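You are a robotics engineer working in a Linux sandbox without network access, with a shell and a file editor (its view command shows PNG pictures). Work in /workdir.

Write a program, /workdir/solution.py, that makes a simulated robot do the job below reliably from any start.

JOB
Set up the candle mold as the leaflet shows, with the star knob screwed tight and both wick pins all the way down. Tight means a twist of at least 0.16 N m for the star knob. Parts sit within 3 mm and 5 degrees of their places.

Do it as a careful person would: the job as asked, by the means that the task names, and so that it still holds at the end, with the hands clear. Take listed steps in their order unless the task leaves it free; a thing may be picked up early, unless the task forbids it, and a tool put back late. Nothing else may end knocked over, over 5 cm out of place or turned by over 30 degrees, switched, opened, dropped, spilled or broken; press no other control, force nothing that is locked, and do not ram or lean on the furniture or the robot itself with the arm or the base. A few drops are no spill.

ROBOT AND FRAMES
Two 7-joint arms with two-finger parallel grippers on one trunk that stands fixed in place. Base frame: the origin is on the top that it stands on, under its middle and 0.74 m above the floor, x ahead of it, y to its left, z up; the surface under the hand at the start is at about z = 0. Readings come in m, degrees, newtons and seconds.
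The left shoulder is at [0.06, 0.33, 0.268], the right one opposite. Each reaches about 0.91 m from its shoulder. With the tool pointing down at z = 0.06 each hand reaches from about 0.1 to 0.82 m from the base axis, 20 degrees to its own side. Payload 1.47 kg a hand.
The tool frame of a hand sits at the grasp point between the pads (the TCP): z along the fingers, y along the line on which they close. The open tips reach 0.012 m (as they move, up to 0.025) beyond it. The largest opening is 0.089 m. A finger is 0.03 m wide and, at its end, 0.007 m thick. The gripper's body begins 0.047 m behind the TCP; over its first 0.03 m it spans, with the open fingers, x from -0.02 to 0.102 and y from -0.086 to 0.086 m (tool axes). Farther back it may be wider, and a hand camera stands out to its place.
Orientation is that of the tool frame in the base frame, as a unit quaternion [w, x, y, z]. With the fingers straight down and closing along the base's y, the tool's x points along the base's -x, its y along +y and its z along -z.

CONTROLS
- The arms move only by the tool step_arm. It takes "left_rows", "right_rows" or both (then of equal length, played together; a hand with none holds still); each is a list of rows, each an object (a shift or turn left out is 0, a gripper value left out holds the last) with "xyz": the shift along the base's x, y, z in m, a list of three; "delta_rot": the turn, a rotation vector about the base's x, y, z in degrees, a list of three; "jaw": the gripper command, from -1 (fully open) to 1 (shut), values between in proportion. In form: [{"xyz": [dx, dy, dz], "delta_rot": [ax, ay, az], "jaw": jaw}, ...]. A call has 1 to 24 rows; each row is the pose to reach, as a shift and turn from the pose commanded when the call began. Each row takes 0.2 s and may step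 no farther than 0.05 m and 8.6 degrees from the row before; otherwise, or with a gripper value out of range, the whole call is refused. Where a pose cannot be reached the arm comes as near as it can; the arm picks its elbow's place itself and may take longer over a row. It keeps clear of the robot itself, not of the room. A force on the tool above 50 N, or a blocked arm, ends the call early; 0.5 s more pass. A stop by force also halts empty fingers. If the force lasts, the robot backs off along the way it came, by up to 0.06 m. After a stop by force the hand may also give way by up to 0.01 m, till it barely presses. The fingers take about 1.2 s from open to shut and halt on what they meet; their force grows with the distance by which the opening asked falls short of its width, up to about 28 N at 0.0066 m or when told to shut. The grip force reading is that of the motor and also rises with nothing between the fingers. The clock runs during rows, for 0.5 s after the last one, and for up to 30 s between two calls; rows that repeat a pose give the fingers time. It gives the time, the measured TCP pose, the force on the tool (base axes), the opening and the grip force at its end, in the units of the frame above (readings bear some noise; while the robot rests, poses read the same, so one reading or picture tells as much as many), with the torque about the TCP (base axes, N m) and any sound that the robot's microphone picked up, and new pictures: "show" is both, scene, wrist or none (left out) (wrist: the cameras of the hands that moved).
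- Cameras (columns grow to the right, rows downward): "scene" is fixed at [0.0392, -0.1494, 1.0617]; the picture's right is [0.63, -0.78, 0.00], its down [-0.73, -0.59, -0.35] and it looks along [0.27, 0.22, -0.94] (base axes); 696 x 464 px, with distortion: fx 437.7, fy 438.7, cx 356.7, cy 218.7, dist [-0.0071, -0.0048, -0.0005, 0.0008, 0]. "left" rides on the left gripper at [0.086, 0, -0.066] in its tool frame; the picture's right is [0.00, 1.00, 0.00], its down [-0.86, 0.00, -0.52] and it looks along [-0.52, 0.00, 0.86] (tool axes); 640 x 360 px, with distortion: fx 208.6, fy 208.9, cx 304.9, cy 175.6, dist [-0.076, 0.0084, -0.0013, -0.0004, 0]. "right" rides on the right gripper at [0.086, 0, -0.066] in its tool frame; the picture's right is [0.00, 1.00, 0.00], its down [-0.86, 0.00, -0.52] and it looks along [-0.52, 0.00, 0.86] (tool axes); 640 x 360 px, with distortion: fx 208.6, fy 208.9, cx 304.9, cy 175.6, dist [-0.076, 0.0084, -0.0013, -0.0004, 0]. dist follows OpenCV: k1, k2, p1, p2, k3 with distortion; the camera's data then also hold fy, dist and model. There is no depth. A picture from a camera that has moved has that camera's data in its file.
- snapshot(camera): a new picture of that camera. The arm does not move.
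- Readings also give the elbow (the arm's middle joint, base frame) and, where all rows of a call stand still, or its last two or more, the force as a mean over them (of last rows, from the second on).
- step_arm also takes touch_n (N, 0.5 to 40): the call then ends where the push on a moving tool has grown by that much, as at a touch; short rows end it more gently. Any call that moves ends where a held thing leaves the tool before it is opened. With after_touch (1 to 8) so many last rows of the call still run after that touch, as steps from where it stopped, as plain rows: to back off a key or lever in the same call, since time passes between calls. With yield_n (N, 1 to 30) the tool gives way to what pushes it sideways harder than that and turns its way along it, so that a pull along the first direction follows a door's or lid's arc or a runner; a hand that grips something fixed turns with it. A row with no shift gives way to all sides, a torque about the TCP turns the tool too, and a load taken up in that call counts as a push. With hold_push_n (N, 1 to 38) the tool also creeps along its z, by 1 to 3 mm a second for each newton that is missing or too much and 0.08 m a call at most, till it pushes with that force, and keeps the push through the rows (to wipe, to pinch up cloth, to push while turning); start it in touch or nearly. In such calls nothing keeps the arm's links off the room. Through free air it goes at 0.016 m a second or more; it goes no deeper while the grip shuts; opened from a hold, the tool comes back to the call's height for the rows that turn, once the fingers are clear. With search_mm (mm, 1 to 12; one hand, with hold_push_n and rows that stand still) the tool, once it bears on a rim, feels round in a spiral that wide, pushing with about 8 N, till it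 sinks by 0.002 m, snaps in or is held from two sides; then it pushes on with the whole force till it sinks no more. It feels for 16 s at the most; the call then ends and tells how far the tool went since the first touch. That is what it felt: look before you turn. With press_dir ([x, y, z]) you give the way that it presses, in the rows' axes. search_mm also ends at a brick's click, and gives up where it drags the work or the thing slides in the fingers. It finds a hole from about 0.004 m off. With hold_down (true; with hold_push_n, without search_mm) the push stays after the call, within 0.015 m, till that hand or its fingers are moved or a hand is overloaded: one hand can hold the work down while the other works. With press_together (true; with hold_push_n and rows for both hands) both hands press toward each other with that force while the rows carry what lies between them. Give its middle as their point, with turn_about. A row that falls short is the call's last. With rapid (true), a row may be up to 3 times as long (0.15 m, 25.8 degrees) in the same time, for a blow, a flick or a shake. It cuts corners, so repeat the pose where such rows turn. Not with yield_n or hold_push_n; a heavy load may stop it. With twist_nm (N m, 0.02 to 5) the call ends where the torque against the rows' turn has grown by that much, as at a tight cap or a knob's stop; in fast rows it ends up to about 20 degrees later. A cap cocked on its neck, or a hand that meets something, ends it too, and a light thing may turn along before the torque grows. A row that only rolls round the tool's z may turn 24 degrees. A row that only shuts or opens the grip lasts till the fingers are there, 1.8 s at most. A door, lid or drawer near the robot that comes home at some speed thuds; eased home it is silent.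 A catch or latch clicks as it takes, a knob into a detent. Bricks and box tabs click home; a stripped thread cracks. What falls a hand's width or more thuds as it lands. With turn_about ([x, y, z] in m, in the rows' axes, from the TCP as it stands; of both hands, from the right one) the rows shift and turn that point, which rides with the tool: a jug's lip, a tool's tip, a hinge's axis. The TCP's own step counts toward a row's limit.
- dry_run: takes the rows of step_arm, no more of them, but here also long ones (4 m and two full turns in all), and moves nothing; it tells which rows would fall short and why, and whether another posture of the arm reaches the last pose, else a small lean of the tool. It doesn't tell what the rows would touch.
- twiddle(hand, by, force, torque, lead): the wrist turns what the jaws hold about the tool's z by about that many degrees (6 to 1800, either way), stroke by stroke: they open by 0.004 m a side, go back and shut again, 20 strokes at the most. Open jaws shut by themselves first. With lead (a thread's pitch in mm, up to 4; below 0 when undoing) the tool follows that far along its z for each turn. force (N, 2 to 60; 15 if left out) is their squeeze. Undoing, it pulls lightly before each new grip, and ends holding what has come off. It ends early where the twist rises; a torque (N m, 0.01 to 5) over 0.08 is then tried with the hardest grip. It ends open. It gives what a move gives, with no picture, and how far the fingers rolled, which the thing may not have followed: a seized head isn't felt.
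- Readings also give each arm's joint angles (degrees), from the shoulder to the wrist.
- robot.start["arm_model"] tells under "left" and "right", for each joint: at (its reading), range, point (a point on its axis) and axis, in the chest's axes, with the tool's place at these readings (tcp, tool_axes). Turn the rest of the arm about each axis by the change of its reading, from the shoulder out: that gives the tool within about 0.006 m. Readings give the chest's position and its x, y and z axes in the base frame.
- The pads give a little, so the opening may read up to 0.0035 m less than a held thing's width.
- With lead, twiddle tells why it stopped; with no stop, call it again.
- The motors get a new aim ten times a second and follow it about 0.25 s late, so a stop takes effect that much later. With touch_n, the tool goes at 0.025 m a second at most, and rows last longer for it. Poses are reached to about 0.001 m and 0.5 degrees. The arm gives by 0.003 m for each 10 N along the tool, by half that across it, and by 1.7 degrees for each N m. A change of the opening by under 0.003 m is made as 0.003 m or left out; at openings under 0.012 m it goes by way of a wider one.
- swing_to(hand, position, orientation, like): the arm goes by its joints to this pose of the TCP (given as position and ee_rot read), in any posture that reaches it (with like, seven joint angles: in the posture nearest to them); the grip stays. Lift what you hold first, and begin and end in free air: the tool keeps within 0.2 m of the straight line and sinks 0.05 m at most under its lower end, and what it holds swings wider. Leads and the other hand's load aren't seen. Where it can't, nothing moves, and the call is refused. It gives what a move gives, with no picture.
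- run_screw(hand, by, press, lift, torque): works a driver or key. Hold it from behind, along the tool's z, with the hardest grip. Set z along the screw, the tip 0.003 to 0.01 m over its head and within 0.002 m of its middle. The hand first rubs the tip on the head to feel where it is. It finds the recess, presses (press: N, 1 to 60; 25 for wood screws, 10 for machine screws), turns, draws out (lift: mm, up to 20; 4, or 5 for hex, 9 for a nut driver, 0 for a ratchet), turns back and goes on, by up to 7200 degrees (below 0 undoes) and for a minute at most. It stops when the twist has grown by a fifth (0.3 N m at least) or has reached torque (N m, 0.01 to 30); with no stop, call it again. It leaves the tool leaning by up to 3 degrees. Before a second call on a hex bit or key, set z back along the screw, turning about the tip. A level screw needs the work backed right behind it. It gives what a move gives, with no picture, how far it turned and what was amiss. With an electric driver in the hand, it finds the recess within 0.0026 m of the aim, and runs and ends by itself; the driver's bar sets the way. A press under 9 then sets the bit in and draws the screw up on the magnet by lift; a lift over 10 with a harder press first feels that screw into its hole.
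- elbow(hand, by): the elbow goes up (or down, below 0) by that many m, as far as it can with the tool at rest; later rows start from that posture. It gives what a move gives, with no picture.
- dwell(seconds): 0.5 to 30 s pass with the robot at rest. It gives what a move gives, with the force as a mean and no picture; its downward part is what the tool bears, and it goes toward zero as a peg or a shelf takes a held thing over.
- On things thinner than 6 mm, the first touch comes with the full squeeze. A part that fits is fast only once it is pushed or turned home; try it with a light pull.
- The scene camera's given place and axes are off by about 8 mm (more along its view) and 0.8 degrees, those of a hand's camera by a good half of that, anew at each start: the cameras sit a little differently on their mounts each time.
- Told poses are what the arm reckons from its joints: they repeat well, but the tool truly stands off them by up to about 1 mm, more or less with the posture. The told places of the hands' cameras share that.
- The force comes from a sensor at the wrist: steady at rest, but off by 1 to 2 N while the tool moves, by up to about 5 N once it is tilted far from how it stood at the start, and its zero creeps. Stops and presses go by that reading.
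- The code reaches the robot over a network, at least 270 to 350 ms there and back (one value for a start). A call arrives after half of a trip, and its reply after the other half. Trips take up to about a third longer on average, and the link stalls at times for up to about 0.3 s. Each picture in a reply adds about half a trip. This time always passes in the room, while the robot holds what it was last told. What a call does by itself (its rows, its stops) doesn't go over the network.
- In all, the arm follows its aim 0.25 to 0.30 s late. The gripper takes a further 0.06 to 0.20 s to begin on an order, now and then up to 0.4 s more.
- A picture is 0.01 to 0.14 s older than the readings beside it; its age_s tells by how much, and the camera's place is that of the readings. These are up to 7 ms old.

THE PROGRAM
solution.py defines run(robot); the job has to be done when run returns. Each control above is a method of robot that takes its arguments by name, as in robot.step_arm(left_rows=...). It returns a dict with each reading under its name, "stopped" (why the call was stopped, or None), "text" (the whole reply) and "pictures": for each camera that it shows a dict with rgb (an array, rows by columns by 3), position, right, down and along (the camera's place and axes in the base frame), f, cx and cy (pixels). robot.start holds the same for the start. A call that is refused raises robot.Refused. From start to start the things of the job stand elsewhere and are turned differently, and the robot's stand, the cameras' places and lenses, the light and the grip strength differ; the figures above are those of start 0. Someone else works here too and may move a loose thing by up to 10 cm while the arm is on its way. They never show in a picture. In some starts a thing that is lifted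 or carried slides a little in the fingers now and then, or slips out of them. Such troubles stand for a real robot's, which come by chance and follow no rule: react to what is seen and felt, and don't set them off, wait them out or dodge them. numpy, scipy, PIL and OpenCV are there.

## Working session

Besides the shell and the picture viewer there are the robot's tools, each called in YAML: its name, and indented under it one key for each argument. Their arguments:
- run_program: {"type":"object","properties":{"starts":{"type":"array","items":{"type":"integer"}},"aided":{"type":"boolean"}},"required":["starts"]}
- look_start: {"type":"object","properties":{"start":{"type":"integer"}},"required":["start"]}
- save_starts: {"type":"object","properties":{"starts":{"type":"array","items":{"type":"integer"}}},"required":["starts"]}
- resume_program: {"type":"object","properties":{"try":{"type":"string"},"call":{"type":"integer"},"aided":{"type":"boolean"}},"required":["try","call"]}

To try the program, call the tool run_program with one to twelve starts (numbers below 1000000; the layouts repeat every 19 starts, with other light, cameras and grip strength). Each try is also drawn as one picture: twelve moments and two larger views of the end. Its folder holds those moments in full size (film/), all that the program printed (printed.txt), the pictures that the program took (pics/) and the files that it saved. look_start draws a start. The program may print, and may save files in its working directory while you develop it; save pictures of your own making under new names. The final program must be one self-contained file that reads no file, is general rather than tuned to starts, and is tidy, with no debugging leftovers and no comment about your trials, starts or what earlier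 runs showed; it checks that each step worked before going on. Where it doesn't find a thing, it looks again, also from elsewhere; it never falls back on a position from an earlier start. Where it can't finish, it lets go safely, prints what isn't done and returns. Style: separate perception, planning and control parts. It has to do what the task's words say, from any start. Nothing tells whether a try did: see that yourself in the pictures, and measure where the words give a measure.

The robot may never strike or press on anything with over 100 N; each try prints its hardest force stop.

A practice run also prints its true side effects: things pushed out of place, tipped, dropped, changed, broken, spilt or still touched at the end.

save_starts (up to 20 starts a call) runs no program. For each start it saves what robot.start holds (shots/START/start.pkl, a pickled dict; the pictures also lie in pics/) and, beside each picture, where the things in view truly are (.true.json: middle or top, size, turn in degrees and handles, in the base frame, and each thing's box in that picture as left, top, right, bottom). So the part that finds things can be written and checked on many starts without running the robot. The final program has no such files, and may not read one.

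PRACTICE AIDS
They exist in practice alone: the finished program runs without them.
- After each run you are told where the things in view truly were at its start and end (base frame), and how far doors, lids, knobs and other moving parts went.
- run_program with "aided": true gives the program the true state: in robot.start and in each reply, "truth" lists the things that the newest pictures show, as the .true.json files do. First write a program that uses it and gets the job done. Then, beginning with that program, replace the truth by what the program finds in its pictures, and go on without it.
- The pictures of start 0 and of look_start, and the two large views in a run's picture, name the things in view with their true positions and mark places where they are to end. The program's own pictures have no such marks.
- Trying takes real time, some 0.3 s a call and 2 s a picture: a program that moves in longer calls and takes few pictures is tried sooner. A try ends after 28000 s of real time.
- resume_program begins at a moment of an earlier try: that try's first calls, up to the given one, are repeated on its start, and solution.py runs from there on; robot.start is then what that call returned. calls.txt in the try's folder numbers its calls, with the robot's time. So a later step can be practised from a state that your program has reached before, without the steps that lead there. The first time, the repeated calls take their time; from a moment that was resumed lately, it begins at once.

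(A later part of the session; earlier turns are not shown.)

```bash
cd /workdir/dev; cat src/25_scene.py
```

```text
@dataclass
class Patch:
    """A level area at some height, maybe with a hole, that shows a paint."""
    height: float
    paint: str
    area: Solid
    hole: Solid = None


@dataclass
class Sign:
    """How a thing shows from above: patches round the anchor, a point of the thing, which rests in an attitude.

    The patches are tried in the turns given, on a map with this step.
    """
    patches: list
    anchor: tuple
    attitudes: list
    turns: range = range(1)
    step: float = 0.004


def blot(height, paint, around, size, gap):
    """A round or oblong patch of one paint in a band of another."""
    def area(more):
        return drum(size[0] / 2 + more, -1, 1) if len(size) == 1 else box(size[0] + 2 * more, size[1] + 2 * more, -1, 1)
    return [Patch(height, paint, area(0)), Patch(height, around, area(gap + 0.012), area(gap))]


def leaflet_patches():
    def strip(height, length):
        return box(length, 0.024, -1, 1, y=height * np.tan(np.radians(LEAFLET_LEAN)))
    return ([Patch(height, "pale", strip(height, LEAFLET_WIDTH - 0.02)) for height in (0.03, 0.13, 0.23)]
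            + [Patch(0.0, "mat", strip(-0.04, LEAFLET_WIDTH)), Patch(0.30, "not pale", strip(0.30, LEAFLET_WIDTH)),
               Patch(0.13, "not pale", strip(0.13, LEAFLET_WIDTH + 0.07), strip(0.13, LEAFLET_WIDTH + 0.01))])


def attitudes(turns=(0,), tilts=(0,), rolls=(0,)):
    return [spin("z", turn) @ spin("y", tilt) @ spin("z", roll)
            for turn, tilt, roll in itertools.product(turns, tilts, rolls)]


KIT = {"leaflet": 1, "base": 1, "board": 2, "tube": 2, "seal": 2, "yoke": 1, "pin": 2, "knob": 1}
FLAT_LYING = ("leaflet", "base", "board")
HALF_ROUND, COMPASS = range(0, 180, 6), range(0, 360, 30)
TUBE_MIDDLE = (0, 0, TUBE_LENGTH / 2)
SIGNS = {
    "leaflet": [Sign(leaflet_patches(), (0, 0, 0), attitudes(), range(0, 360, 5), 0.01)],
    "base": [Sign(blot(PLATE[2], "pale", "mat", PLATE[:2], 0.003), (0, 0, 0), attitudes((0, 180)), HALF_ROUND, 0.005)],
    "board": [Sign(blot(BOARD[2], "not mat", "mat", BOARD[:2], 0.003), (0, 0, 0), attitudes(), HALF_ROUND, 0.005)],
    "tube": [Sign(blot(0.09, "dark", "not dark", (0.038,), 0.003), (0, 0, TUBE_LENGTH), attitudes()),
             Sign(blot(0.04, "not mat", "mat", (TUBE_LENGTH, 0.04), 0.006), TUBE_MIDDLE, attitudes(tilts=(90,)),
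                  HALF_ROUND),
             Sign(blot(0.045, "pale", "not pale", (TUBE_LENGTH, 0.024), 0.008), TUBE_MIDDLE, attitudes(tilts=(90,)),
                  HALF_ROUND)],
    "seal": [Sign(blot(0.02, "red", "not red", (0.044,), 0.008), (0, 0, FLANGE_TOP),
                  attitudes(tilts=(0, 180)) + attitudes(COMPASS[::3], (18,))),
             Sign(blot(0.03, "red", "not red", (0.014, 0.044), 0.012), (0, 0, 0.008), attitudes((0, 180), (90,)),
                  HALF_ROUND)],
    "yoke": [Sign(blot(0.02, "yellow", "not yellow", YOKE[:2], 0.006), (0, 0, BOSS_HEIGHT),
                  list(spin("x", (0, 90, 180, 270))), HALF_ROUND)],
    "pin": [Sign(blot(0.12, "blue", "not blue", (0.014,), 0.006), (0, 0, 0.11), attitudes()),
            Sign(blot(0.012, "blue", "not blue", (0.016,), 0.006), (0, 0, 0.107), attitudes(range(0, 360, 10), (87,)))],
    "knob": [Sign(blot(0.02, "slate", "not slate", (0.028,), 0.008), (0, 0, 0.014),
                  attitudes((0, 20, 40), (0, 180)) + attitudes(COMPASS, (50, 90), (30,)))],
}
DRIFT = spread((0.001, 0.001, 0.0001), (0.03, 0.03, 1))
SEAT_PLAY = {"seal": 0.005, "tube": 0.005, "yoke": 0.004, "pin": 0.0025}
PIN_HEIGHTS = (0.0, 0.005, 0.011, 0.018, 0.026)
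TABLE_MIDDLE, TABLE_SPAN = np.array([0.5, 0.0, 0.0]), np.array([0.5, 0.66])


def square_grid(span, step):
    """Points in rows and columns, up to span (in x and y) from the origin."""
    xs, ys = (step * np.arange(-count, count + 1) for count in np.broadcast_to(span / step, 2).astype(int))
    return np.stack(np.meshgrid(xs, ys, [0.0], indexing="ij"), -1)[:, :, 0]


def paint_maps(views, points, paints, solids):
    """How well a grid of points matches each paint, the nearer views counting more; and which points show."""
    known, matches = np.zeros(points.shape[:2]), {paint: 0 for paint in paints}
    for view in views:
        seen = view.sees(points.reshape(-1, 3), solids).reshape(known.shape)
        weight = seen / ((points - view.camera[:3, 3]) ** 2).sum(2)
        colours = view.colours(view.pixels(points))
        known += weight
        for paint in matches:
            matches[paint] += weight * paint_match(paint, colours)
    return {paint: np.float32(match / (known + 1e-6)) for paint, match in matches.items()}, np.float32(known > 0)


def sightings(views, sign, solids, middle, span):
    """Places within span of the middle where the views show a sign, best first: (pose, how well it matches)."""
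    size = max(np.linalg.norm(np.abs(patch.area.pose[:2, 3]) + patch.area.half[:2]) for patch in sign.patches)
    places, cells = middle * (1, 1, 0) + square_grid(span, sign.step), square_grid(size, sign.step)
    scores = np.ones((len(sign.turns),) + places.shape[:2], np.float32)
    for height in {patch.height for patch in sign.patches}:
        patches = [patch for patch in sign.patches if patch.height == height]
        matches, known = paint_maps(views, places + height * UP, [patch.paint for patch in patches], solids)
        for (score, turn), patch in itertools.product(zip(scores, sign.turns), patches):
            turned = carry(spin("z", -turn), cells)
            mask = (patch.area.distance(turned) < 0) & (patch.hole.distance(turned) > 0 if patch.hole else True)
            match, seen = (cv2.filter2D(values, -1, np.float32(mask / mask.sum()), borderType=cv2.BORDER_CONSTANT)
                           for values in (matches[patch.paint], known))
            score *= np.clip(match / np.maximum(seen, 0.7), 0, 1) ** (2 / len(sign.patches))
    best = scores.max(0)
    while best.max() > 0.12:
        row, column = np.unravel_index(best.argmax(), best.shape)
        place = places[row, column]
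        yield shift(*place) @ spin("z", sign.turns[scores[:, row, column].argmax()]), float(best[row, column])
        best[np.linalg.norm(places - place, axis=2) < 0.02 + size / 4] = 0


class Scene:
    """What is known of the table and the things on it."""

    def __init__(self, columns):
        self.things = []
        self.robot = MAST + columns
        self.outline = self.bare_spots = None
        self.calibrated = False
        self.held = None
        self.last_fitted = []

    def of_kind(self, kind):
        return [thing for thing in self.things if thing.kind == kind]

    def missing(self, kind):
        return KIT[kind] - sum(member == kind for thing in self.things for member, _ in thing.members())

    def solids(self, without=None):
        return self.robot + [solid for thing in self.things if thing is not without for solid in thing.solids()]

    def map_table(self, views):
        """Finds the outline of the mat, and places on it with bare mat all round."""
        places = TABLE_MIDDLE + square_grid(TABLE_SPAN, 0.005)
        matches, _ = paint_maps(views, places, ["mat"], self.robot)
        mat = cv2.medianBlur(np.uint8(matches["mat"] > 0.5), 5)
        count, labels, stats, _ = cv2.connectedComponentsWithStats(mat)
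        if count < 2:
            raise Trouble("the mat is not in view")
        areas = stats[1:, cv2.CC_STAT_AREA]
        mat = np.isin(labels, 1 + np.flatnonzero(areas > 0.15 * areas.max()))
        self.outline = cv2.convexHull(np.float32(places[mat][:, :2]))
        self.bare_spots = places[::4, ::4][cv2.erode(np.uint8(mat), np.ones((15, 15)))[::4, ::4] > 0]

    def floor_under(self, points, margin=0.0):
        """The height of the mat, a board or the base plate under each point; they count as wider by the margin."""
        floor = np.zeros(len(points))
        for thing in self.of_kind("board") + self.of_kind("base"):
            plate = thing.solids()[0]
            floor[plate.distance(points * (1, 1, 0) + plate.half[2] * UP) < margin] = 2 * plate.half[2]
        return floor

    def odds_of(self, guess):
        """How likely a pose is before looking: most parts stand upright, and none floats or cuts into a board."""
        if guess.kind in FLAT_LYING:
            return 1.0
        points = guess.points()
        sunk, lifted = ((points[:, 2] - self.floor_under(points, margin)).min() for margin in (-0.002, 0.002))
        odds = np.interp(guess.tilt, (1.5, 3, 120, 150), (1.0, 0.9, 0.9, 0.8))
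        return odds * (0.6 if sunk < -0.004 or lifted > 0.004 else 1.0)

    def resting(self, kind, pose):
        """Guesses at a thing, with the doubt of a first sighting: the pose at each height at which it could rest."""
        guess = Thing(kind, pose, spread((0.012, 0.012, 0.0003), (0.1, 0.1, 7)))
        heights = set(self.floor_under(pose[:3, 3] + ring(0.012, 8)))
        if kind in FLAT_LYING:
            heights = {0.0}
        elif kind == "pin" and guess.tilt < 1:
            heights, guess.doubt = {PIN_IN_HOLDER}, spread((0.012, 0.012, 0.0003), 0.3)
        elif guess.tilt >= 1:
            points, guess.doubt = guess.points(), spread((0.012, 0.012, 0.002), 7)
            heights = {round(pose[2, 3] + (floor - points[:, 2]).max(), 3)
                       for floor in (min(heights), self.floor_under(points))}
        return [Thing(kind, moved(pose, (height - pose[2, 3]) * UP), guess.doubt) for height in heights]

    def best_guess(self, guesses, views, without):
        """Fits each guess to the nearest views that show it; returns the best one's merit and that guess."""
        points, solids = guesses[0].points()[::7] + 0.002 * UP, self.solids(without)
        worth = [view.sees(points, solids).mean() ** 2 / np.linalg.norm(view.camera[:3, 3] - points.mean(0))
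                 for view in views]
        views = [views[i] for i in np.argsort(worth)[::-1][:3 if self.calibrated else 1] if worth[i] > 0]
        others = [thing for thing in self.things if thing is not without]
        reach = 14 if guesses[0].kind == "leaflet" else 8
        for used, reaches, keep in ((views[:1], (reach, 4), 5), (views, (reach / 2, 3, 2), 1)):
            merits = []
            for guess in guesses:
                doubt = guess.doubt
                (share, shown), = fit([guess], used, others, reaches)
                merits.append(self.odds_of(guess) * share * ramp(shown, 0, 20))
                guess.doubt = guess.doubt if keep == 1 else doubt
            guesses = [guesses[i] for i in np.argsort(merits)[::-1][:keep]]
        return max(merits), guesses[0]

    def candidates(self, kind, count, overviews, views, old=None):
        """The likeliest new things of a kind, best first, with their merits; near an old one, if that is given."""
        middle, span = (old.middle, 0.11 + np.ptp(old.points(), axis=0).max() / 2) if old else (TABLE_MIDDLE, TABLE_SPAN)
        found = []
        for sign in SIGNS[kind]:
            on_table = ((place, match) for place, match in sightings(overviews, sign, self.solids(old), middle, span)
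                        if cv2.pointPolygonTest(self.outline, place[:2, 3].tolist(), False) > 0)
            first = 0
            for place, match in itertools.islice(on_table, count + 2):
                first = max(first, match)
                if match < 0.35 * first:
                    break
                poses = [place @ attitude for attitude in sign.attitudes]
                guesses = [guess for pose in poses
                           for guess in self.resting(kind, moved(pose, -pose[:3, :3] @ sign.anchor * (1, 1, 0)))]
                for guess in guesses if kind == "base" else ():
                    guess.fitted = old.fitted if old else self.last_fitted
                merit, guess = self.best_guess(guesses, views, old)
                guess.info = (round(merit, 2), round(match, 2))
                found.append((merit + match, merit, guess))
        self.debug[kind] = [guess for _, _, guess in found]
        for total, merit, guess in sorted(found, key=lambda entry: -entry[0]):
            gaps = [np.linalg.norm(guess.middle - Thing(kind, pose).middle)
                    for thing in self.things if thing is not old for member, pose in thing.members() if member == kind]
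            if merit > 0.15 and total > 0.85 and min(gaps, default=1) > (0.16 if kind == "board" else 0.03):
                yield merit, guess

    def discover(self, overviews, views, kinds=tuple(KIT)):
        """Looks all over the table for the things that are missing, and adds those that it finds."""
        for kind in kinds:
            count = self.missing(kind)
            for _, thing in itertools.islice(self.candidates(kind, count, overviews, views), count):
                self.things.append(thing)
                if kind == "pin" and thing.tilt < 10:
                    self.things.append(Thing("holder", shift(*thing.pose[:2, 3])))

    def calibrate(self, mount, views):
        """Corrects a camera's mount from views of the same things; returns whether all views agree on the base."""
        marks = [thing for thing in self.things if thing.kind not in ("leaflet", "holder") and thing.tilt < 1]
        for mark in marks:
            mark.doubt = spread((0.01, 0.01, 0.0003), (0.1, 0.1, 5))
        fit(marks, views, self.things, (14, 9, 6, 4, 3, 2, 2), [mount])
        base = self.of_kind("base")[0]
        checks = [fit([Thing("base", base.pose, base.doubt)], [view], [], (2,))[0] for view in views]
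        self.checks = checks
        return all(share > 0.35 for share, shown in checks if shown > 100)

    def shows(self, thing, view):
        """Whether enough of a thing is in view to tell if it is there."""
        points = np.vstack([solid.surface() for solid in thing.solids()]) * (1, 1, 0.95) + 0.002 * UP
        return view.sees(points, self.solids(thing)).mean() > 0.5

    def follow(self, thing, view, old):
        """Fits a new guess at the old thing to one view; returns its confirmed share and that guess."""
        guess = Thing(thing.kind, thing.pose, thing.doubt + DRIFT, thing.fitted)
        if thing.kind in FLAT_LYING:
            guess.pose, guess.doubt = shift(*thing.pose[:2, 3]) @ spin("z", heading(thing.pose)), 9 * DRIFT
        (share, _), = fit([guess], [view], [other for other in self.things if other is not old], (5, 3, 2))
        return share, guess

    def refind(self, thing, views):
        """A thing near its known pose or, if that matches better, what the newest view shows round there."""
        known = Thing(thing.kind, thing.pose, thing.doubt + 9 * DRIFT, thing.fitted)
        merit, known = self.best_guess([known], views, thing)
        options = [(merit / self.odds_of(known) ** 0.7, known)]
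        options += itertools.islice(self.candidates(thing.kind, 1, views[-1:], views, thing), 1)
        return max(options, key=lambda option: option[0])[1]

    def update(self, views, focus, target=None):
        """Checks the things near the focus, and most closely the target, in the newest view.

        A target that is gone is taken off the list; a neighbour stays where it was unless it clearly shows
        elsewhere. Returns how far any of them has moved.
        """
        view, farthest = views[-1], 0.0
        for thing in sorted(self.things, key=lambda thing: thing is not target):
            if thing is not target and (thing is self.held or thing.kind == "holder" or not self.shows(thing, view)
                                        or np.linalg.norm((thing.middle - focus)[:2]) > 0.22):
                continue
            closely = thing is target and thing.kind != "base"
            share, guess = self.follow(self.refind(thing, views) if closely else thing, view, thing)
            if share < 0.35:
                anew = self.follow(self.refind(thing, [view]), view, thing)
                share, guess = anew if anew[0] > share + 0.1 else (share, guess)
            gap = thing.gap_to(guess.pose) / (3 if thing.kind in ("leaflet", "board") else 1)
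            self.shares[thing] = share
            if share > (0.25 if thing is target or gap < 0.004 else 0.45):
                farthest = max(farthest, gap)
                thing.pose, thing.doubt = guess.pose, guess.doubt
            elif thing is target:
                self.lose(thing)
                return np.inf
        return farthest

    def lose(self, thing):
        self.things.remove(thing)
        if thing.kind == "base":
            self.last_fitted = thing.fitted

    def measure_held(self, view, tool, opening):
        """Fits the held part; it is taken to have slid or swivelled between the pads only where that fits better."""
        part, others = self.held, [thing for thing in self.things if thing is not self.held]
        pads, place, fits = tool @ shift(z=0.015), invert(tool) @ part.pose, []
        narrowing = min(opening / (2 * FLANGE_RADIUS), 1.0) if part.kind == "seal" else 1.0
        squash = invert(place) @ np.diag([1.0, narrowing, 1.0, 1.0]) @ place
        for slide, swivel, reaches, odds in ((0.0002, 0.2, (4, 2), 1.0), (0.003, 0.4, (8, 4, 2), 0.9),
                                             (0.003, 4.0, (8, 4, 2), 0.8), (0.012, 12.0, (18, 10, 5, 3, 2), 0.7)):
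            doubt = spread_about(pads, (slide / 12, 0.001, 0), (0.4, swivel, 0.4), part.middle)
            guess = Thing(part.kind, part.pose @ squash, doubt + spread((0.0001, 0.0001, slide), 0))
            (share, _), = fit([guess], [view], others, reaches)
            fits.append((odds * share, guess.pose @ np.linalg.inv(squash)))
        self.fits = [round(merit, 2) for merit, _ in fits]
        merit, pose = max(fits, key=lambda entry: entry[0])
        if merit > 0.2:
            part.pose = pose
        return merit > 0.2

    def measure_on(self, mold, part, view, doubt, heights=(0.0,)):
        """Fits a part on the mold by itself, starting at some heights over its seat; returns the best share and pose."""
        rest = Thing("base", mold.pose, fitted=[other for other in mold.fitted if other is not part])
        others, fits = [thing for thing in self.things if thing is not mold] + [rest], []
        for height in heights:
            guess = Thing(part.kind, moved(mold.pose @ part.pose, height * UP), doubt)
            (share, shown), = fit([guess], [view], others, (6, 3, 2))
            fits.append((share * ramp(shown, 0, 20), guess.pose))
        return max(fits, key=lambda entry: entry[0])

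    def pin_seat(self, mold, end, view):
        """A pin's seat at one end of the mold, under the hole of the yoke as that really lies."""
        seat = mold.pose @ seat_of("pin", end)
        yoke = next(part for part in mold.fitted if part.kind == "yoke")
        share, pose = self.measure_on(mold, yoke, view, spread((0.001, 0.001, 0.0003), 0.6))
        if share > 0.5:
            holes = carry(pose, [(-CAVITY_X, 0, YOKE[2]), (CAVITY_X, 0, YOKE[2])])
            seat[:2, 3] = holes[np.linalg.norm(holes - seat[:3, 3], axis=1).argmin(), :2]
        return seat

    def seat(self, part, end, view):
        """Counts a part as fitted if the view shows it in its seat; otherwise it is a loose part again."""
        mold = self.of_kind("base")[0]
        seat = nearest_twin(part.kind, seat_of(part.kind, end), invert(mold.pose) @ part.pose, part.kind == "knob")
        fitted = Thing(part.kind, seat)
        self.things.remove(part)
        mold.fitted.append(fitted)
        self.update([view], mold.middle, mold)
        if part.kind == "pin":
            share, pose = self.measure_on(mold, fitted, view, spread((0.0005, 0.0005, 0.003), 0.3), PIN_HEIGHTS)
        else:
            share, pose = self.measure_on(mold, fitted, view, spread((0.003, 0.003, 0.001), 1.8))
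        self.report(part.kind, share, invert(mold.pose @ seat) @ pose)
        if part.kind == "knob" or share > 0.3 and fitted.gap_to(invert(mold.pose) @ pose) < SEAT_PLAY[part.kind]:
            return True
        mold.fitted.remove(fitted)
        if share > 0.3:
            self.things.append(Thing(part.kind, pose, 9 * DRIFT))
        return False

    def report(self, *what):
        pass

    debug = {}
    shares = {}
```

```bash
cd /workdir/dev; cat src/30_planning.py src/35_grasps.py
```

```text
# ======================================================================================================
# Planning
# ======================================================================================================

UPPER_ARM = np.array([0.0525, 0.0, 0.293])
FOREARM = np.array([-0.0775, 0.0, 0.3425])
WRIST_TO_TCP = np.array([-0.076, 0.0, 0.247])
TOOL_FLIP = np.diag([-1.0, -1.0, 1.0])
LEAST_ELBOW_BEND = 33.0
FAR = 0.03
ARM_ROOM = box(1.1, 1.3, 0, 0.75, x=0.35)


def rot(axis, radians):
    return spin(axis, np.degrees(radians))[..., :3, :3]


def hand_balls(opening):
    """Balls (centres in the tool frame, radii with their safety margins) that cover the hand."""
    pad, tip = opening / 2, tip_reach(opening)
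    swing = np.arcsin((pad - 0.009) / 0.055) + np.radians(27)
    pivot = np.array([0, 0.035, -0.091])
    knuckle = pivot + 0.049 * np.array([0, np.sin(swing), np.cos(swing)])
    across = np.linspace(-0.0145, 0.0145, 7)
    finger = [(lattice(across, (pad + 0.0005, pad + 0.0065), (tip - 0.0005, tip - 0.006)), 0.002),
              (lattice(across, (pad + 0.0005, pad + 0.0125), tip - np.array([0.013, 0.021, 0.029])), 0.003),
              (lattice((-0.009, 0, 0.009), (pad + 0.009,), tip - np.array([0.038, 0.048])), 0.012),
              (np.linspace([0, pad + 0.011, tip - 0.046], knuckle, 5), 0.013),
              (np.linspace(knuckle, pivot, 4)[1:3], 0.013)]
    body = [(lattice((-0.008, 0.008), np.linspace(-0.04, 0.04, 7), (-0.059, -0.075)), 0.017),
            (lattice((-0.005, 0.005), np.linspace(-0.03, 0.03, 5), (-0.097,)), 0.027),
            (lattice((0,), (-0.018, 0, 0.018), (-0.122, -0.145)), 0.041),
            (lattice((-0.045, -0.034), (-0.008, 0.008), (-0.092, -0.106, -0.12)), 0.017),
            (np.linspace([0.035, 0, -0.122], [0.08, 0, -0.092], 6), 0.012),
            (lattice((0.085, 0.101), (-0.007, 0.007), (-0.069, -0.087)), 0.021)]
    groups = finger + [(centres * (1, -1, 1), radius) for centres, radius in finger] + body
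    return (np.vstack([centres for centres, _ in groups]),
            np.concatenate([np.full(len(centres), radius) for centres, radius in groups]))


class Arm:
    """Kinematics of one arm; joint angles are in degrees, as the robot reads them."""

    LINK_RADII = np.repeat([0.075, 0.070, 0.064, 0.058], [5, 3, 4, 4])

    def __init__(self, side, start):
        model = start["arm_model"][side]
        self.side = side
        self.shoulder = np.array(model["point"][0]) + start["chest position"]
        self.signs = np.where(np.arange(7) % 2, 1.0, np.sign(model["axis"][0][2]))
        self.low, self.high = np.array(model["range"]).T + [[6.0], [-6.0]]
        self.low[3] = LEAST_ELBOW_BEND

    def column(self, radius):
        """The fixed part of the arm, under its shoulder."""
        return drum(radius, 0, 0.33).at(shift(*self.shoulder[:2]))

    def room_to_roll(self, joints):
        """How far the last joint can still turn the tool clockwise about its z."""
        last = np.asarray(joints)[..., 6]
        return self.high[6] - last if self.signs[6] > 0 else last - self.low[6]

    def _chain(self, joints):
        angles = np.radians(np.asarray(joints) * self.signs)
        turns = list(itertools.accumulate((rot("zy"[i % 2], angles[..., i]) for i in range(7)), np.matmul))
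        elbow = self.shoulder + turns[2] @ UPPER_ARM
        wrist = elbow + turns[3] @ FOREARM
        return turns, elbow, wrist, wrist + turns[5] @ WRIST_TO_TCP

    def tool(self, joints):
        turns, _, _, tcp = self._chain(joints)
        pose = np.zeros(tcp.shape[:-1] + (4, 4)) + np.eye(4)
        pose[..., :3, :3], pose[..., :3, 3] = turns[6] @ TOOL_FLIP, tcp
        return pose

    def link_balls(self, joints):
        """Centres of balls (with LINK_RADII) along the upper arm, the forearm and the wrist."""
        turns, elbow, wrist, tcp = self._chain(joints)
        forearm = elbow + turns[3] @ (FOREARM * (1, 0, 0.3))
        neck = wrist + turns[5] @ (WRIST_TO_TCP * (1, 0, 0))
        flange = tcp - 0.17 * turns[6][..., 2]
        spans = [(self.shoulder + 0 * elbow, elbow, np.linspace(0, 1, 5)), (elbow, forearm, [0.5]),
                 (forearm, wrist, np.linspace(0, 1, 6)), (wrist, neck, [0.5]), (neck, flange, [0, 0.5, 1])]
        return np.stack([a + (b - a) * t for a, b, ts in spans for t in ts], -2)

    def within_limits(self, joints):
        return ((joints > self.low) & (joints < self.high)).all(-1)

    def postures(self, pose):
        """All joint angles, in steps of the last joint, that give this tool pose."""
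        last = np.radians(np.arange(-168.0, 169.0, 1.5))
        hand = pose[:3, :3] @ TOOL_FLIP @ rot("z", -last)
        to_wrist = pose[:3, 3] - hand @ WRIST_TO_TCP - self.shoulder
        upper, fore = np.linalg.norm(UPPER_ARM), np.linalg.norm(FOREARM)
        cosine = ((to_wrist ** 2).sum(1) - upper ** 2 - fore ** 2) / (2 * upper * fore)
        bend = (np.arccos(np.clip(cosine, -1, 1)) + np.arctan2(UPPER_ARM[0], UPPER_ARM[2])
                - np.arctan2(FOREARM[0], FOREARM[2]))
        span = UPPER_ARM + rot("y", bend) @ FOREARM
        lean = np.arctan2(span[:, 0], span[:, 2])
        line, hinge = unit(to_wrist), hand[:, :, 1]
        along = (hinge * line).sum(1)
        across = hinge - along[:, None] * line
        swivel = -along / (np.tan(bend - lean) * np.linalg.norm(across, axis=1) + 1e-12)
        valid = (np.abs(cosine) < 1) & (np.abs(swivel) < 1)
        swivel, across, found = np.clip(swivel, -1, 1)[:, None], unit(across), []
        for turn, flip in itertools.product((1, -1), repeat=2):
            out = swivel * across + turn * np.sqrt(1 - swivel ** 2) * np.cross(line, across)
            arm = np.stack([out, np.cross(line, out), line], -1) @ rot("y", -lean)
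            rest = np.swapaxes(arm @ rot("y", bend), 1, 2) @ hand
            angles = [np.arctan2(flip * arm[:, 1, 2], flip * arm[:, 0, 2]),
                      flip * np.arccos(np.clip(arm[:, 2, 2], -1, 1)),
                      np.arctan2(flip * arm[:, 2, 1], -flip * arm[:, 2, 0]), bend,
                      np.arctan2(-rest[:, 0, 1], rest[:, 1, 1]), np.arctan2(-rest[:, 2, 0], rest[:, 2, 2]), last]
            joints = np.degrees(np.stack(angles, 1)) * self.signs
            found.append(joints[valid & self.within_limits(joints)])
        return np.vstack(found)

    def strain(self, joints):
        """How awkward postures are: 0 for an upright elbow and joints far from their ends."""
        room = np.minimum(joints - self.low, self.high - joints)
        return ((joints[..., 2] / 70) ** 2 + (joints[..., 4] / 110) ** 2 + (joints[..., 0] / 200) ** 2
                + 2.0 * (joints[..., 5] < -5) + (np.maximum(0, 1 - room / 25) ** 2).sum(-1))

    def follow(self, joints, poses):
        """The joint path of least motion along straight lines through poses, or None if there is none."""
        joints = np.array(joints, float)
        path, last = [joints], self.tool(joints)
        for corner in poses:
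            for goal in between(last, corner, 0.012, 5.0):
                for _ in range(2):
                    turns, elbow, wrist, tcp = self._chain(joints)
                    axes = np.array([turns[i][:, 2 - i % 2] for i in range(7)]) * self.signs[:, None]
                    pivots = np.array([self.shoulder] * 3 + [elbow, wrist, wrist, tcp])
                    jacobian = np.vstack([np.cross(axes, tcp - pivots).T, axes.T])
                    way, turn = difference(frame(turns[6] @ TOOL_FLIP, tcp), goal)
                    step = np.linalg.lstsq(jacobian, np.r_[way, np.radians(turn)], rcond=None)[0]
                    joints = joints + np.degrees(step)
                if np.abs(joints - path[-1]).max() > 14 or not self.within_limits(joints):
                    return None
                path.append(joints)
            last = corner


class Space:
    """What one arm has to keep clear of: the table, the things on it and the rest of the robot."""

    def __init__(self, arm, solids, other_arm, other_joints):
        self.arm = arm
        self.solids = solids + MAST + [other_arm.column(0.09)]
        self.column = arm.column(0.09)
        hand, radii = hand_balls(FULL_OPENING)
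        self.other = np.vstack([other_arm.link_balls(other_joints), carry(other_arm.tool(other_joints), hand[::3])])
        self.other_radii = np.r_[Arm.LINK_RADII, radii[::3]] + 0.06

    def gaps(self, centres, radii, solids):
        """For each set of balls, its least gap (up to FAR) to the table, the other arm and each solid."""
        flat, sizes = centres.reshape(-1, 3), np.tile(radii, len(centres))
        low, high = flat.min(0) - radii.max() - FAR, flat.max(0) + radii.max() + FAR
        gaps = np.full((len(solids) + 2, len(flat)), FAR)
        gaps[0] = np.minimum(flat[:, 2] - sizes, FAR)
        near = ((self.other + self.other_radii[:, None] > low) & (self.other - self.other_radii[:, None] < high)).all(1)
        if near.any():
            gaps[1] = np.minimum((cdist(flat, self.other[near]) - self.other_radii[near]).min(1) - sizes, FAR)
        for row, solid in zip(gaps[2:], solids):
            middle, extent = solid.pose[:3, 3], np.abs(solid.pose[:3, :3]) @ solid.half
            if (middle + extent > low).all() and (middle - extent < high).all():
                close = np.flatnonzero(np.abs(flat[:, 2] - middle[2]) - sizes < extent[2] + FAR)
                row[close] = np.minimum(solid.distance(flat[close]) - sizes[close], FAR)
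        return gaps.reshape(len(gaps), len(centres), -1).min(2).T

    def hand_gaps(self, poses, opening):
        centres, radii = hand_balls(opening)
        return self.gaps(carry(np.asarray(poses), centres), radii, self.solids + [self.column])

    def load_gaps(self, poses, load):
        """Gaps of a held part, whose pose is given in the tool frame."""
        points = np.vstack([solid.surface() for solid in load.solids()])
        return self.gaps(carry(np.asarray(poses), points), np.full(len(points), 0.003), self.solids + [self.column])

    def link_gaps(self, path):
        balls, radii = self.arm.link_balls(path), Arm.LINK_RADII
        hand, sizes = hand_balls(FULL_OPENING)
        hand = carry(self.arm.tool(path), hand[::5])
        own = np.linalg.norm(hand[:, :, None] - balls[:, None, :4], axis=-1) - sizes[::5, None] - radii[:4]
        return np.min([self.gaps(balls[:, 1:], radii[1:], self.solids).min(1), own.min((1, 2)),
                       (self.column.distance(balls[:, 9:]) - radii[9:]).min(1) + 0.03], 0)

    def path_gaps(self, path, opening, load=None):
        poses = self.arm.tool(path)
        gaps = np.minimum(self.link_gaps(path), self.hand_gaps(poses, opening).min(1))
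        return gaps if load is None else np.minimum(gaps, self.load_gaps(poses, load).min(1))


class Route:
    """A search for swings, straight lines in joint space, from one posture to another."""

    def __init__(self, space, start, goal, opening, load, barred):
        self.space, self.arm, self.opening, self.load, self.barred = space, space.arm, opening, load, barred
        self.ends = np.array([start, goal], float)
        self.end_places = self.arm.tool(self.ends)[:, :3, 3]
        self.end_gaps = space.path_gaps(self.ends, opening, load)

    def is_clear(self, start, end):
        """Whether a swing is allowed and free, with more room away from the route's ends than at them."""
        if any(np.allclose((start, end), leg, atol=3) for leg in self.barred):
            return False
        path = np.linspace(start, end, int(np.abs(end - start).max() / 3) + 3)
        tcp = self.arm.tool(path)[:, :3, 3]
        chord = unit(tcp[-1] - tcp[0])
        along = np.clip((tcp - tcp[0]) @ chord, 0, np.linalg.norm(tcp[-1] - tcp[0]))
        if (np.linalg.norm(tcp - tcp[0] - along[:, None] * chord, axis=1).max() > 0.16
                or tcp[:, 2].min() < min(tcp[0, 2], tcp[-1, 2]) - 0.03):
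            return False
        needed = np.minimum((self.end_gaps - 0.002 + 0.1 * cdist(tcp, self.end_places)).min(1), 0.02)
        return bool((self.space.path_gaps(path, self.opening, self.load) >= needed).all())

    def low_stops(self):
        """Postures a little over the ends and the straight line between them, or beside that line."""
        for share, rise, outward in itertools.product((0, 0.25, 0.5, 0.75, 1), (0.025, 0.06), (0.0, 0.08)):
            seed, place = ((1 - share) * start + share * end for start, end in (self.ends, self.end_places))
            place = place + rise * UP + outward * unit(place * (1, 1, 0))
            path = self.arm.follow(seed, [frame(self.arm.tool(seed)[:3, :3], place)])
            if path is not None:
                yield path[-1]

    def high_stops(self):
        """Postures high over each end, and upright ones between the ends."""
        for seed, rise, inward in itertools.product(self.ends, (0.06, 0.14, 0.24), (0.0, 0.1, 0.2)):
            pose = self.arm.tool(seed)
            home = unit((self.arm.shoulder - pose[:3, 3]) * (1, 1, 0))
            path = self.arm.follow(seed, [moved(pose, rise * UP + inward * home)])
            if path is not None:
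                yield path[-1]
        for blend, back in itertools.product(np.linspace(*self.ends, 5), (-10.0, -35.0)):
            joints = np.array([blend[0] + blend[2], back, 0.0, 85.0 - back, 0.0, 95.0, blend[6]])
            if self.arm.within_limits(joints):
                yield joints

    def random_stops(self):
        """The postures along a way that is found by growing a tree from each end; none if the trees don't meet."""
        random, trees = np.random.default_rng(len(self.barred)), [[[end]] for end in self.ends]

        def extend(tree, target):
            trail = min(tree, key=lambda trail: np.linalg.norm(trail[-1] - target))
            while (gap := np.abs(target - trail[-1]).max()) > 0.01:
                joints = trail[-1] + (target - trail[-1]) * min(1, 30 / gap)
                if ARM_ROOM.distance(self.arm.link_balls(joints)).max() > 0 or not self.is_clear(trail[-1], joints):
                    break
                trail = trail + [joints]
                tree.append(trail)
            return trail

        for turn in range(200):
            aim = self.ends[0] + random.random() * (self.ends[1] - self.ends[0]) + random.normal(0, 20 + turn / 4, 7)
            trail = extend(trees[turn % 2], np.clip(aim, self.arm.low, self.arm.high))
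            other = extend(trees[1 - turn % 2], trail[-1])
            if np.allclose(other[-1], trail[-1], atol=0.02):
                return trail[1:] + other[1:-1]
        return []

    def shortest(self, stops):
        """The postures after the start on the shortest free way by these stops, or None."""
        nodes, queue, reached = [*self.ends, *stops], [(0.0, 0, ())], set()
        while queue:
            cost, node, trail = heapq.heappop(queue)
            if node in reached or trail and not self.is_clear(nodes[trail[-1]], nodes[node]):
                continue
            if node == 1:
                return [nodes[i] for i in trail[1:] + (1,)]
            reached.add(node)
            for other in set(range(len(nodes))) - reached:
                step, ahead, behind = (np.abs(nodes[a] - nodes[b]).max()
                                       for a, b in ((node, other), (other, 1), (node, 1)))
                heapq.heappush(queue, (cost + step + ahead - behind + 50 * (other != 1), other, trail + (node,)))
        return None

    def find(self):
        """The first free way among ever more roundabout ones; a load is kept low if it can be."""
        choices = [list] + [self.low_stops] * bool(self.load) + [self.high_stops, self.random_stops]
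        return next(filter(None, (self.shortest(stops()) for stops in choices)), None)

@dataclass(eq=False)
class Grasp:
    """A tool pose in the part's frame, the opening that holds the part, and the opening to come with."""
    pose: np.ndarray
    width: float
    pitch: float
    cost: float

    @property
    def wide(self):
        return min(self.width + 0.018, FULL_OPENING)

    @property
    def in_line(self):
        """Whether a roll of the hand turns the part about its own axis."""
        return angle_between(self.pose[:3, 2], -UP) < 4 and np.linalg.norm(invert(self.pose)[:2, 3]) < 0.003


def pinch(width, spot, pitch, across=0.0, depth=0.0, cost=0.0):
    """A grasp that closes along the y of a frame in the part, coming down its z but for the pitch.

    The frame's origin lies "depth" behind the fingertips and "across" off their middle.
    """
    pose = spot @ spin("x", 180) @ spin("y", pitch) @ shift(-across, 0, depth - tip_reach(width))
    return Grasp(pose, width, pitch, cost + 0.3 * (pitch < 0))


def usual_grasps(kind):
    """Grasps from about the part's upper side that leave its foot free for the seat."""
    for pitch in range(-60, 61, 10):
        sine, cost = np.sin(np.radians(abs(pitch))), (abs(pitch) / 25) ** 1.5
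        corner = -np.sign(pitch) * min(0.008, 0.0004 * abs(pitch))
        dip = (0.015 - abs(corner)) * sine
        if kind == "seal" and abs(pitch) <= 40:
            yield pinch(2 * FLANGE_RADIUS, shift(z=0.003 + dip), pitch, corner, cost=cost)
        elif kind == "tube":
            for grip, more in ((0.030, 0.0), (0.018, 1.0)):
                yield pinch(2 * TUBE_RADIUS, shift(z=TUBE_LENGTH - grip), pitch, corner, cost=cost + more)
        elif kind == "yoke" and abs(pitch) <= 30:
            yield pinch(YOKE[1], shift(z=0.004 + 0.015 * sine), pitch, cost=cost)
        elif kind == "knob":
            spot = shift(z=max(HUB_TOP, 0.003 + 0.015 * sine))
            yield pinch(STAR_FLATS, spot, pitch, cost=cost)
            yield pinch(2 * STAR_RADIUS, spot @ spin("z", 30), pitch, cost=cost + 1)
        elif kind == "pin":
            yield pinch(2 * HEAD_RADIUS, shift(z=HEAD_BOTTOM + 0.003 + dip), pitch, corner, cost=cost)


# Where else a part can be pinched: (width, frame in the part, least depth between the pads).
PINCHES = {
    "seal": [(2 * FLANGE_RADIUS, shift(z=0.006), 0.001), (2 * PLUG_RADIUS, shift(z=0.013), 0.002)],
    "tube": [(2 * TUBE_RADIUS, shift(z=TUBE_LENGTH - grip), 0.004) for grip in (0.024, 0.012)],
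    "yoke": [(YOKE[1], shift(x, 0, z), 0.002) for x, z in ((0.0, 0.012), (-0.055, 0.009), (0.055, 0.009))]
    + [(YOKE[2], shift(0.05, 0, 0.009) @ spin("x", turn), 0.002) for turn in (-90, 90)],
    "knob": [(STAR_FLATS, shift(z=0.017), 0.003)]
    + [(2 * STAR_RADIUS, shift(z=height) @ spin("z", 30), 0.002) for height in (0.017, 0.0135)],
    "pin": [(2 * HEAD_RADIUS, shift(z=0.107), 0.002)],
}


def other_grasps(kind, step):
    """Grasps from any side, for parts that lie awkwardly."""
    for (width, spot, depth), pitch, across in itertools.product(PINCHES[kind], range(-180, 180, step),
                                                                 (0.0, -0.009, 0.009)):
        depth += 0.003 * abs(np.sin(np.radians(pitch))) * (kind != "pin")
        yield pinch(width, spot, pitch, across, depth, 2 + abs(pitch) / 60 + 50 * abs(across) + 100 * abs(spot[0, 3]))


@dataclass
class Visit:
    """A reach to a tool pose: the posture to begin in, and the corners of the ways in and out, and the gap under the part."""
    side: str
    joints: np.ndarray
    way_in: list
    way_out: list
    cost: float
    gap: float = 0.0


CLEAR_HEIGHT, BACK_OFF = 0.145, 0.04


def ways_up(arm, pose, first, below):
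    """Ways from a tool pose, through a first shift, to where what hangs "below" the TCP is over everything."""
    near = moved(pose, first)
    home = unit((arm.shoulder - pose[:3, 3]) * (1, 1, 0))
    rise = max(CLEAR_HEIGHT + below - near[2, 3], 0.015)
    for inward in (0.0, 0.04, 0.09, 0.15, -0.05):
        yield [near, moved(near, rise * UP + inward * home)]


def hang_of(load):
    return max(0.03, -min(solid.surface()[:, 2].min() for solid in load.solids()))


def plan_visit(space, pose, opening, load, lift, joints_now, taking, roll):
    """Plans the empty way (along the fingers) and the loaded way (upward) to and from a tool pose."""
    arm = space.arm
    postures = arm.postures(pose)
    if not len(postures):
        return None
    costs = arm.strain(postures) + np.abs(postures - joints_now).max(1) / 300
    costs[(space.link_gaps(postures) < 0) | (arm.room_to_roll(postures) < roll)] = np.inf
    below = hang_of(Thing(load.kind, frame(pose[:3, :3]) @ load.pose))

    def load_passes(path):
        """A part that is taken from right beside something only has to get steadily away from that."""
        tools = arm.tool(path[int(lift / 0.012) + 1:])
        gaps, way = space.load_gaps(tools, load), cdist(tools[:, :3, 3], tools[:1, :3, 3])
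        return (gaps > taking * np.minimum(gaps[0] - 0.001 + 0.15 * way, 0)).all()

    def first_free(joints, ways, held):
        for way in ways:
            path = arm.follow(joints, way)
            if path is not None and space.path_gaps(path, opening).min() > 0 and (not held or load_passes(path)):
                return way, path[-1]
        return None

    for _ in range(4):
        best = int(np.argmin(costs))
        if not np.isfinite(costs[best]):
            break
        joints, cost = postures[best], costs[best]
        costs[np.abs(postures - joints).max(1) < 25] = np.inf
        empty = first_free(joints, ways_up(arm, pose, -BACK_OFF * pose[:3, 2], 0.03), False)
        loaded = empty and first_free(joints, ways_up(arm, pose, lift * UP, below), True)
        if loaded:
            (way_in, begin), (way_out, _) = (empty, loaded) if taking else (loaded, empty)
            return Visit(arm.side, begin, way_in[::-1] + [pose], way_out, float(cost))
    return None


def tool_poses(space, part_poses, grasp):
    """The (cost, tool pose) pairs of a grasp at which the hand is free and maybe in reach, cheapest first."""
    poses = part_poses @ grasp.pose
    wrist = poses[:, :3, 3] - WRIST_TO_TCP[2] * poses[:, :3, 2] - space.arm.shoulder
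    poses = poses[(poses[:, 2, 2] < -0.3) & (np.linalg.norm(wrist, axis=1) < 0.72)]
    if not len(poses):
        return []
    gaps = np.minimum(space.hand_gaps(poses, grasp.wide), space.hand_gaps(poses, grasp.width))
    costs = (np.maximum(0, 1 - gaps / 0.015) ** 2).sum(1) + 2 * (1 + poses[:, 2, 2]) + 3 * np.abs(poses[:, 2, 1])
    return [(costs[i], poses[i]) for i in np.argsort(costs) if gaps[i].min() > 0]


def best_visit(space, kind, part_poses, grasp, joints_now, taking, lift, roll=0.0):
    """The best of the first few visits that work with this grasp at any of the part's poses."""
    load, best, tries = Thing(kind, invert(grasp.pose)), None, 0
    for cost, pose in tool_poses(space, part_poses, grasp):
        if best is not None and (cost + 0.3 > best.cost or tries > 5):
            break
        visit = plan_visit(space, pose, grasp.wide, load, lift, joints_now, taking, roll)
        tries += visit is not None
        if visit is not None and (best is None or visit.cost + cost < best.cost):
            visit.cost += cost
            best = visit
    return best
```

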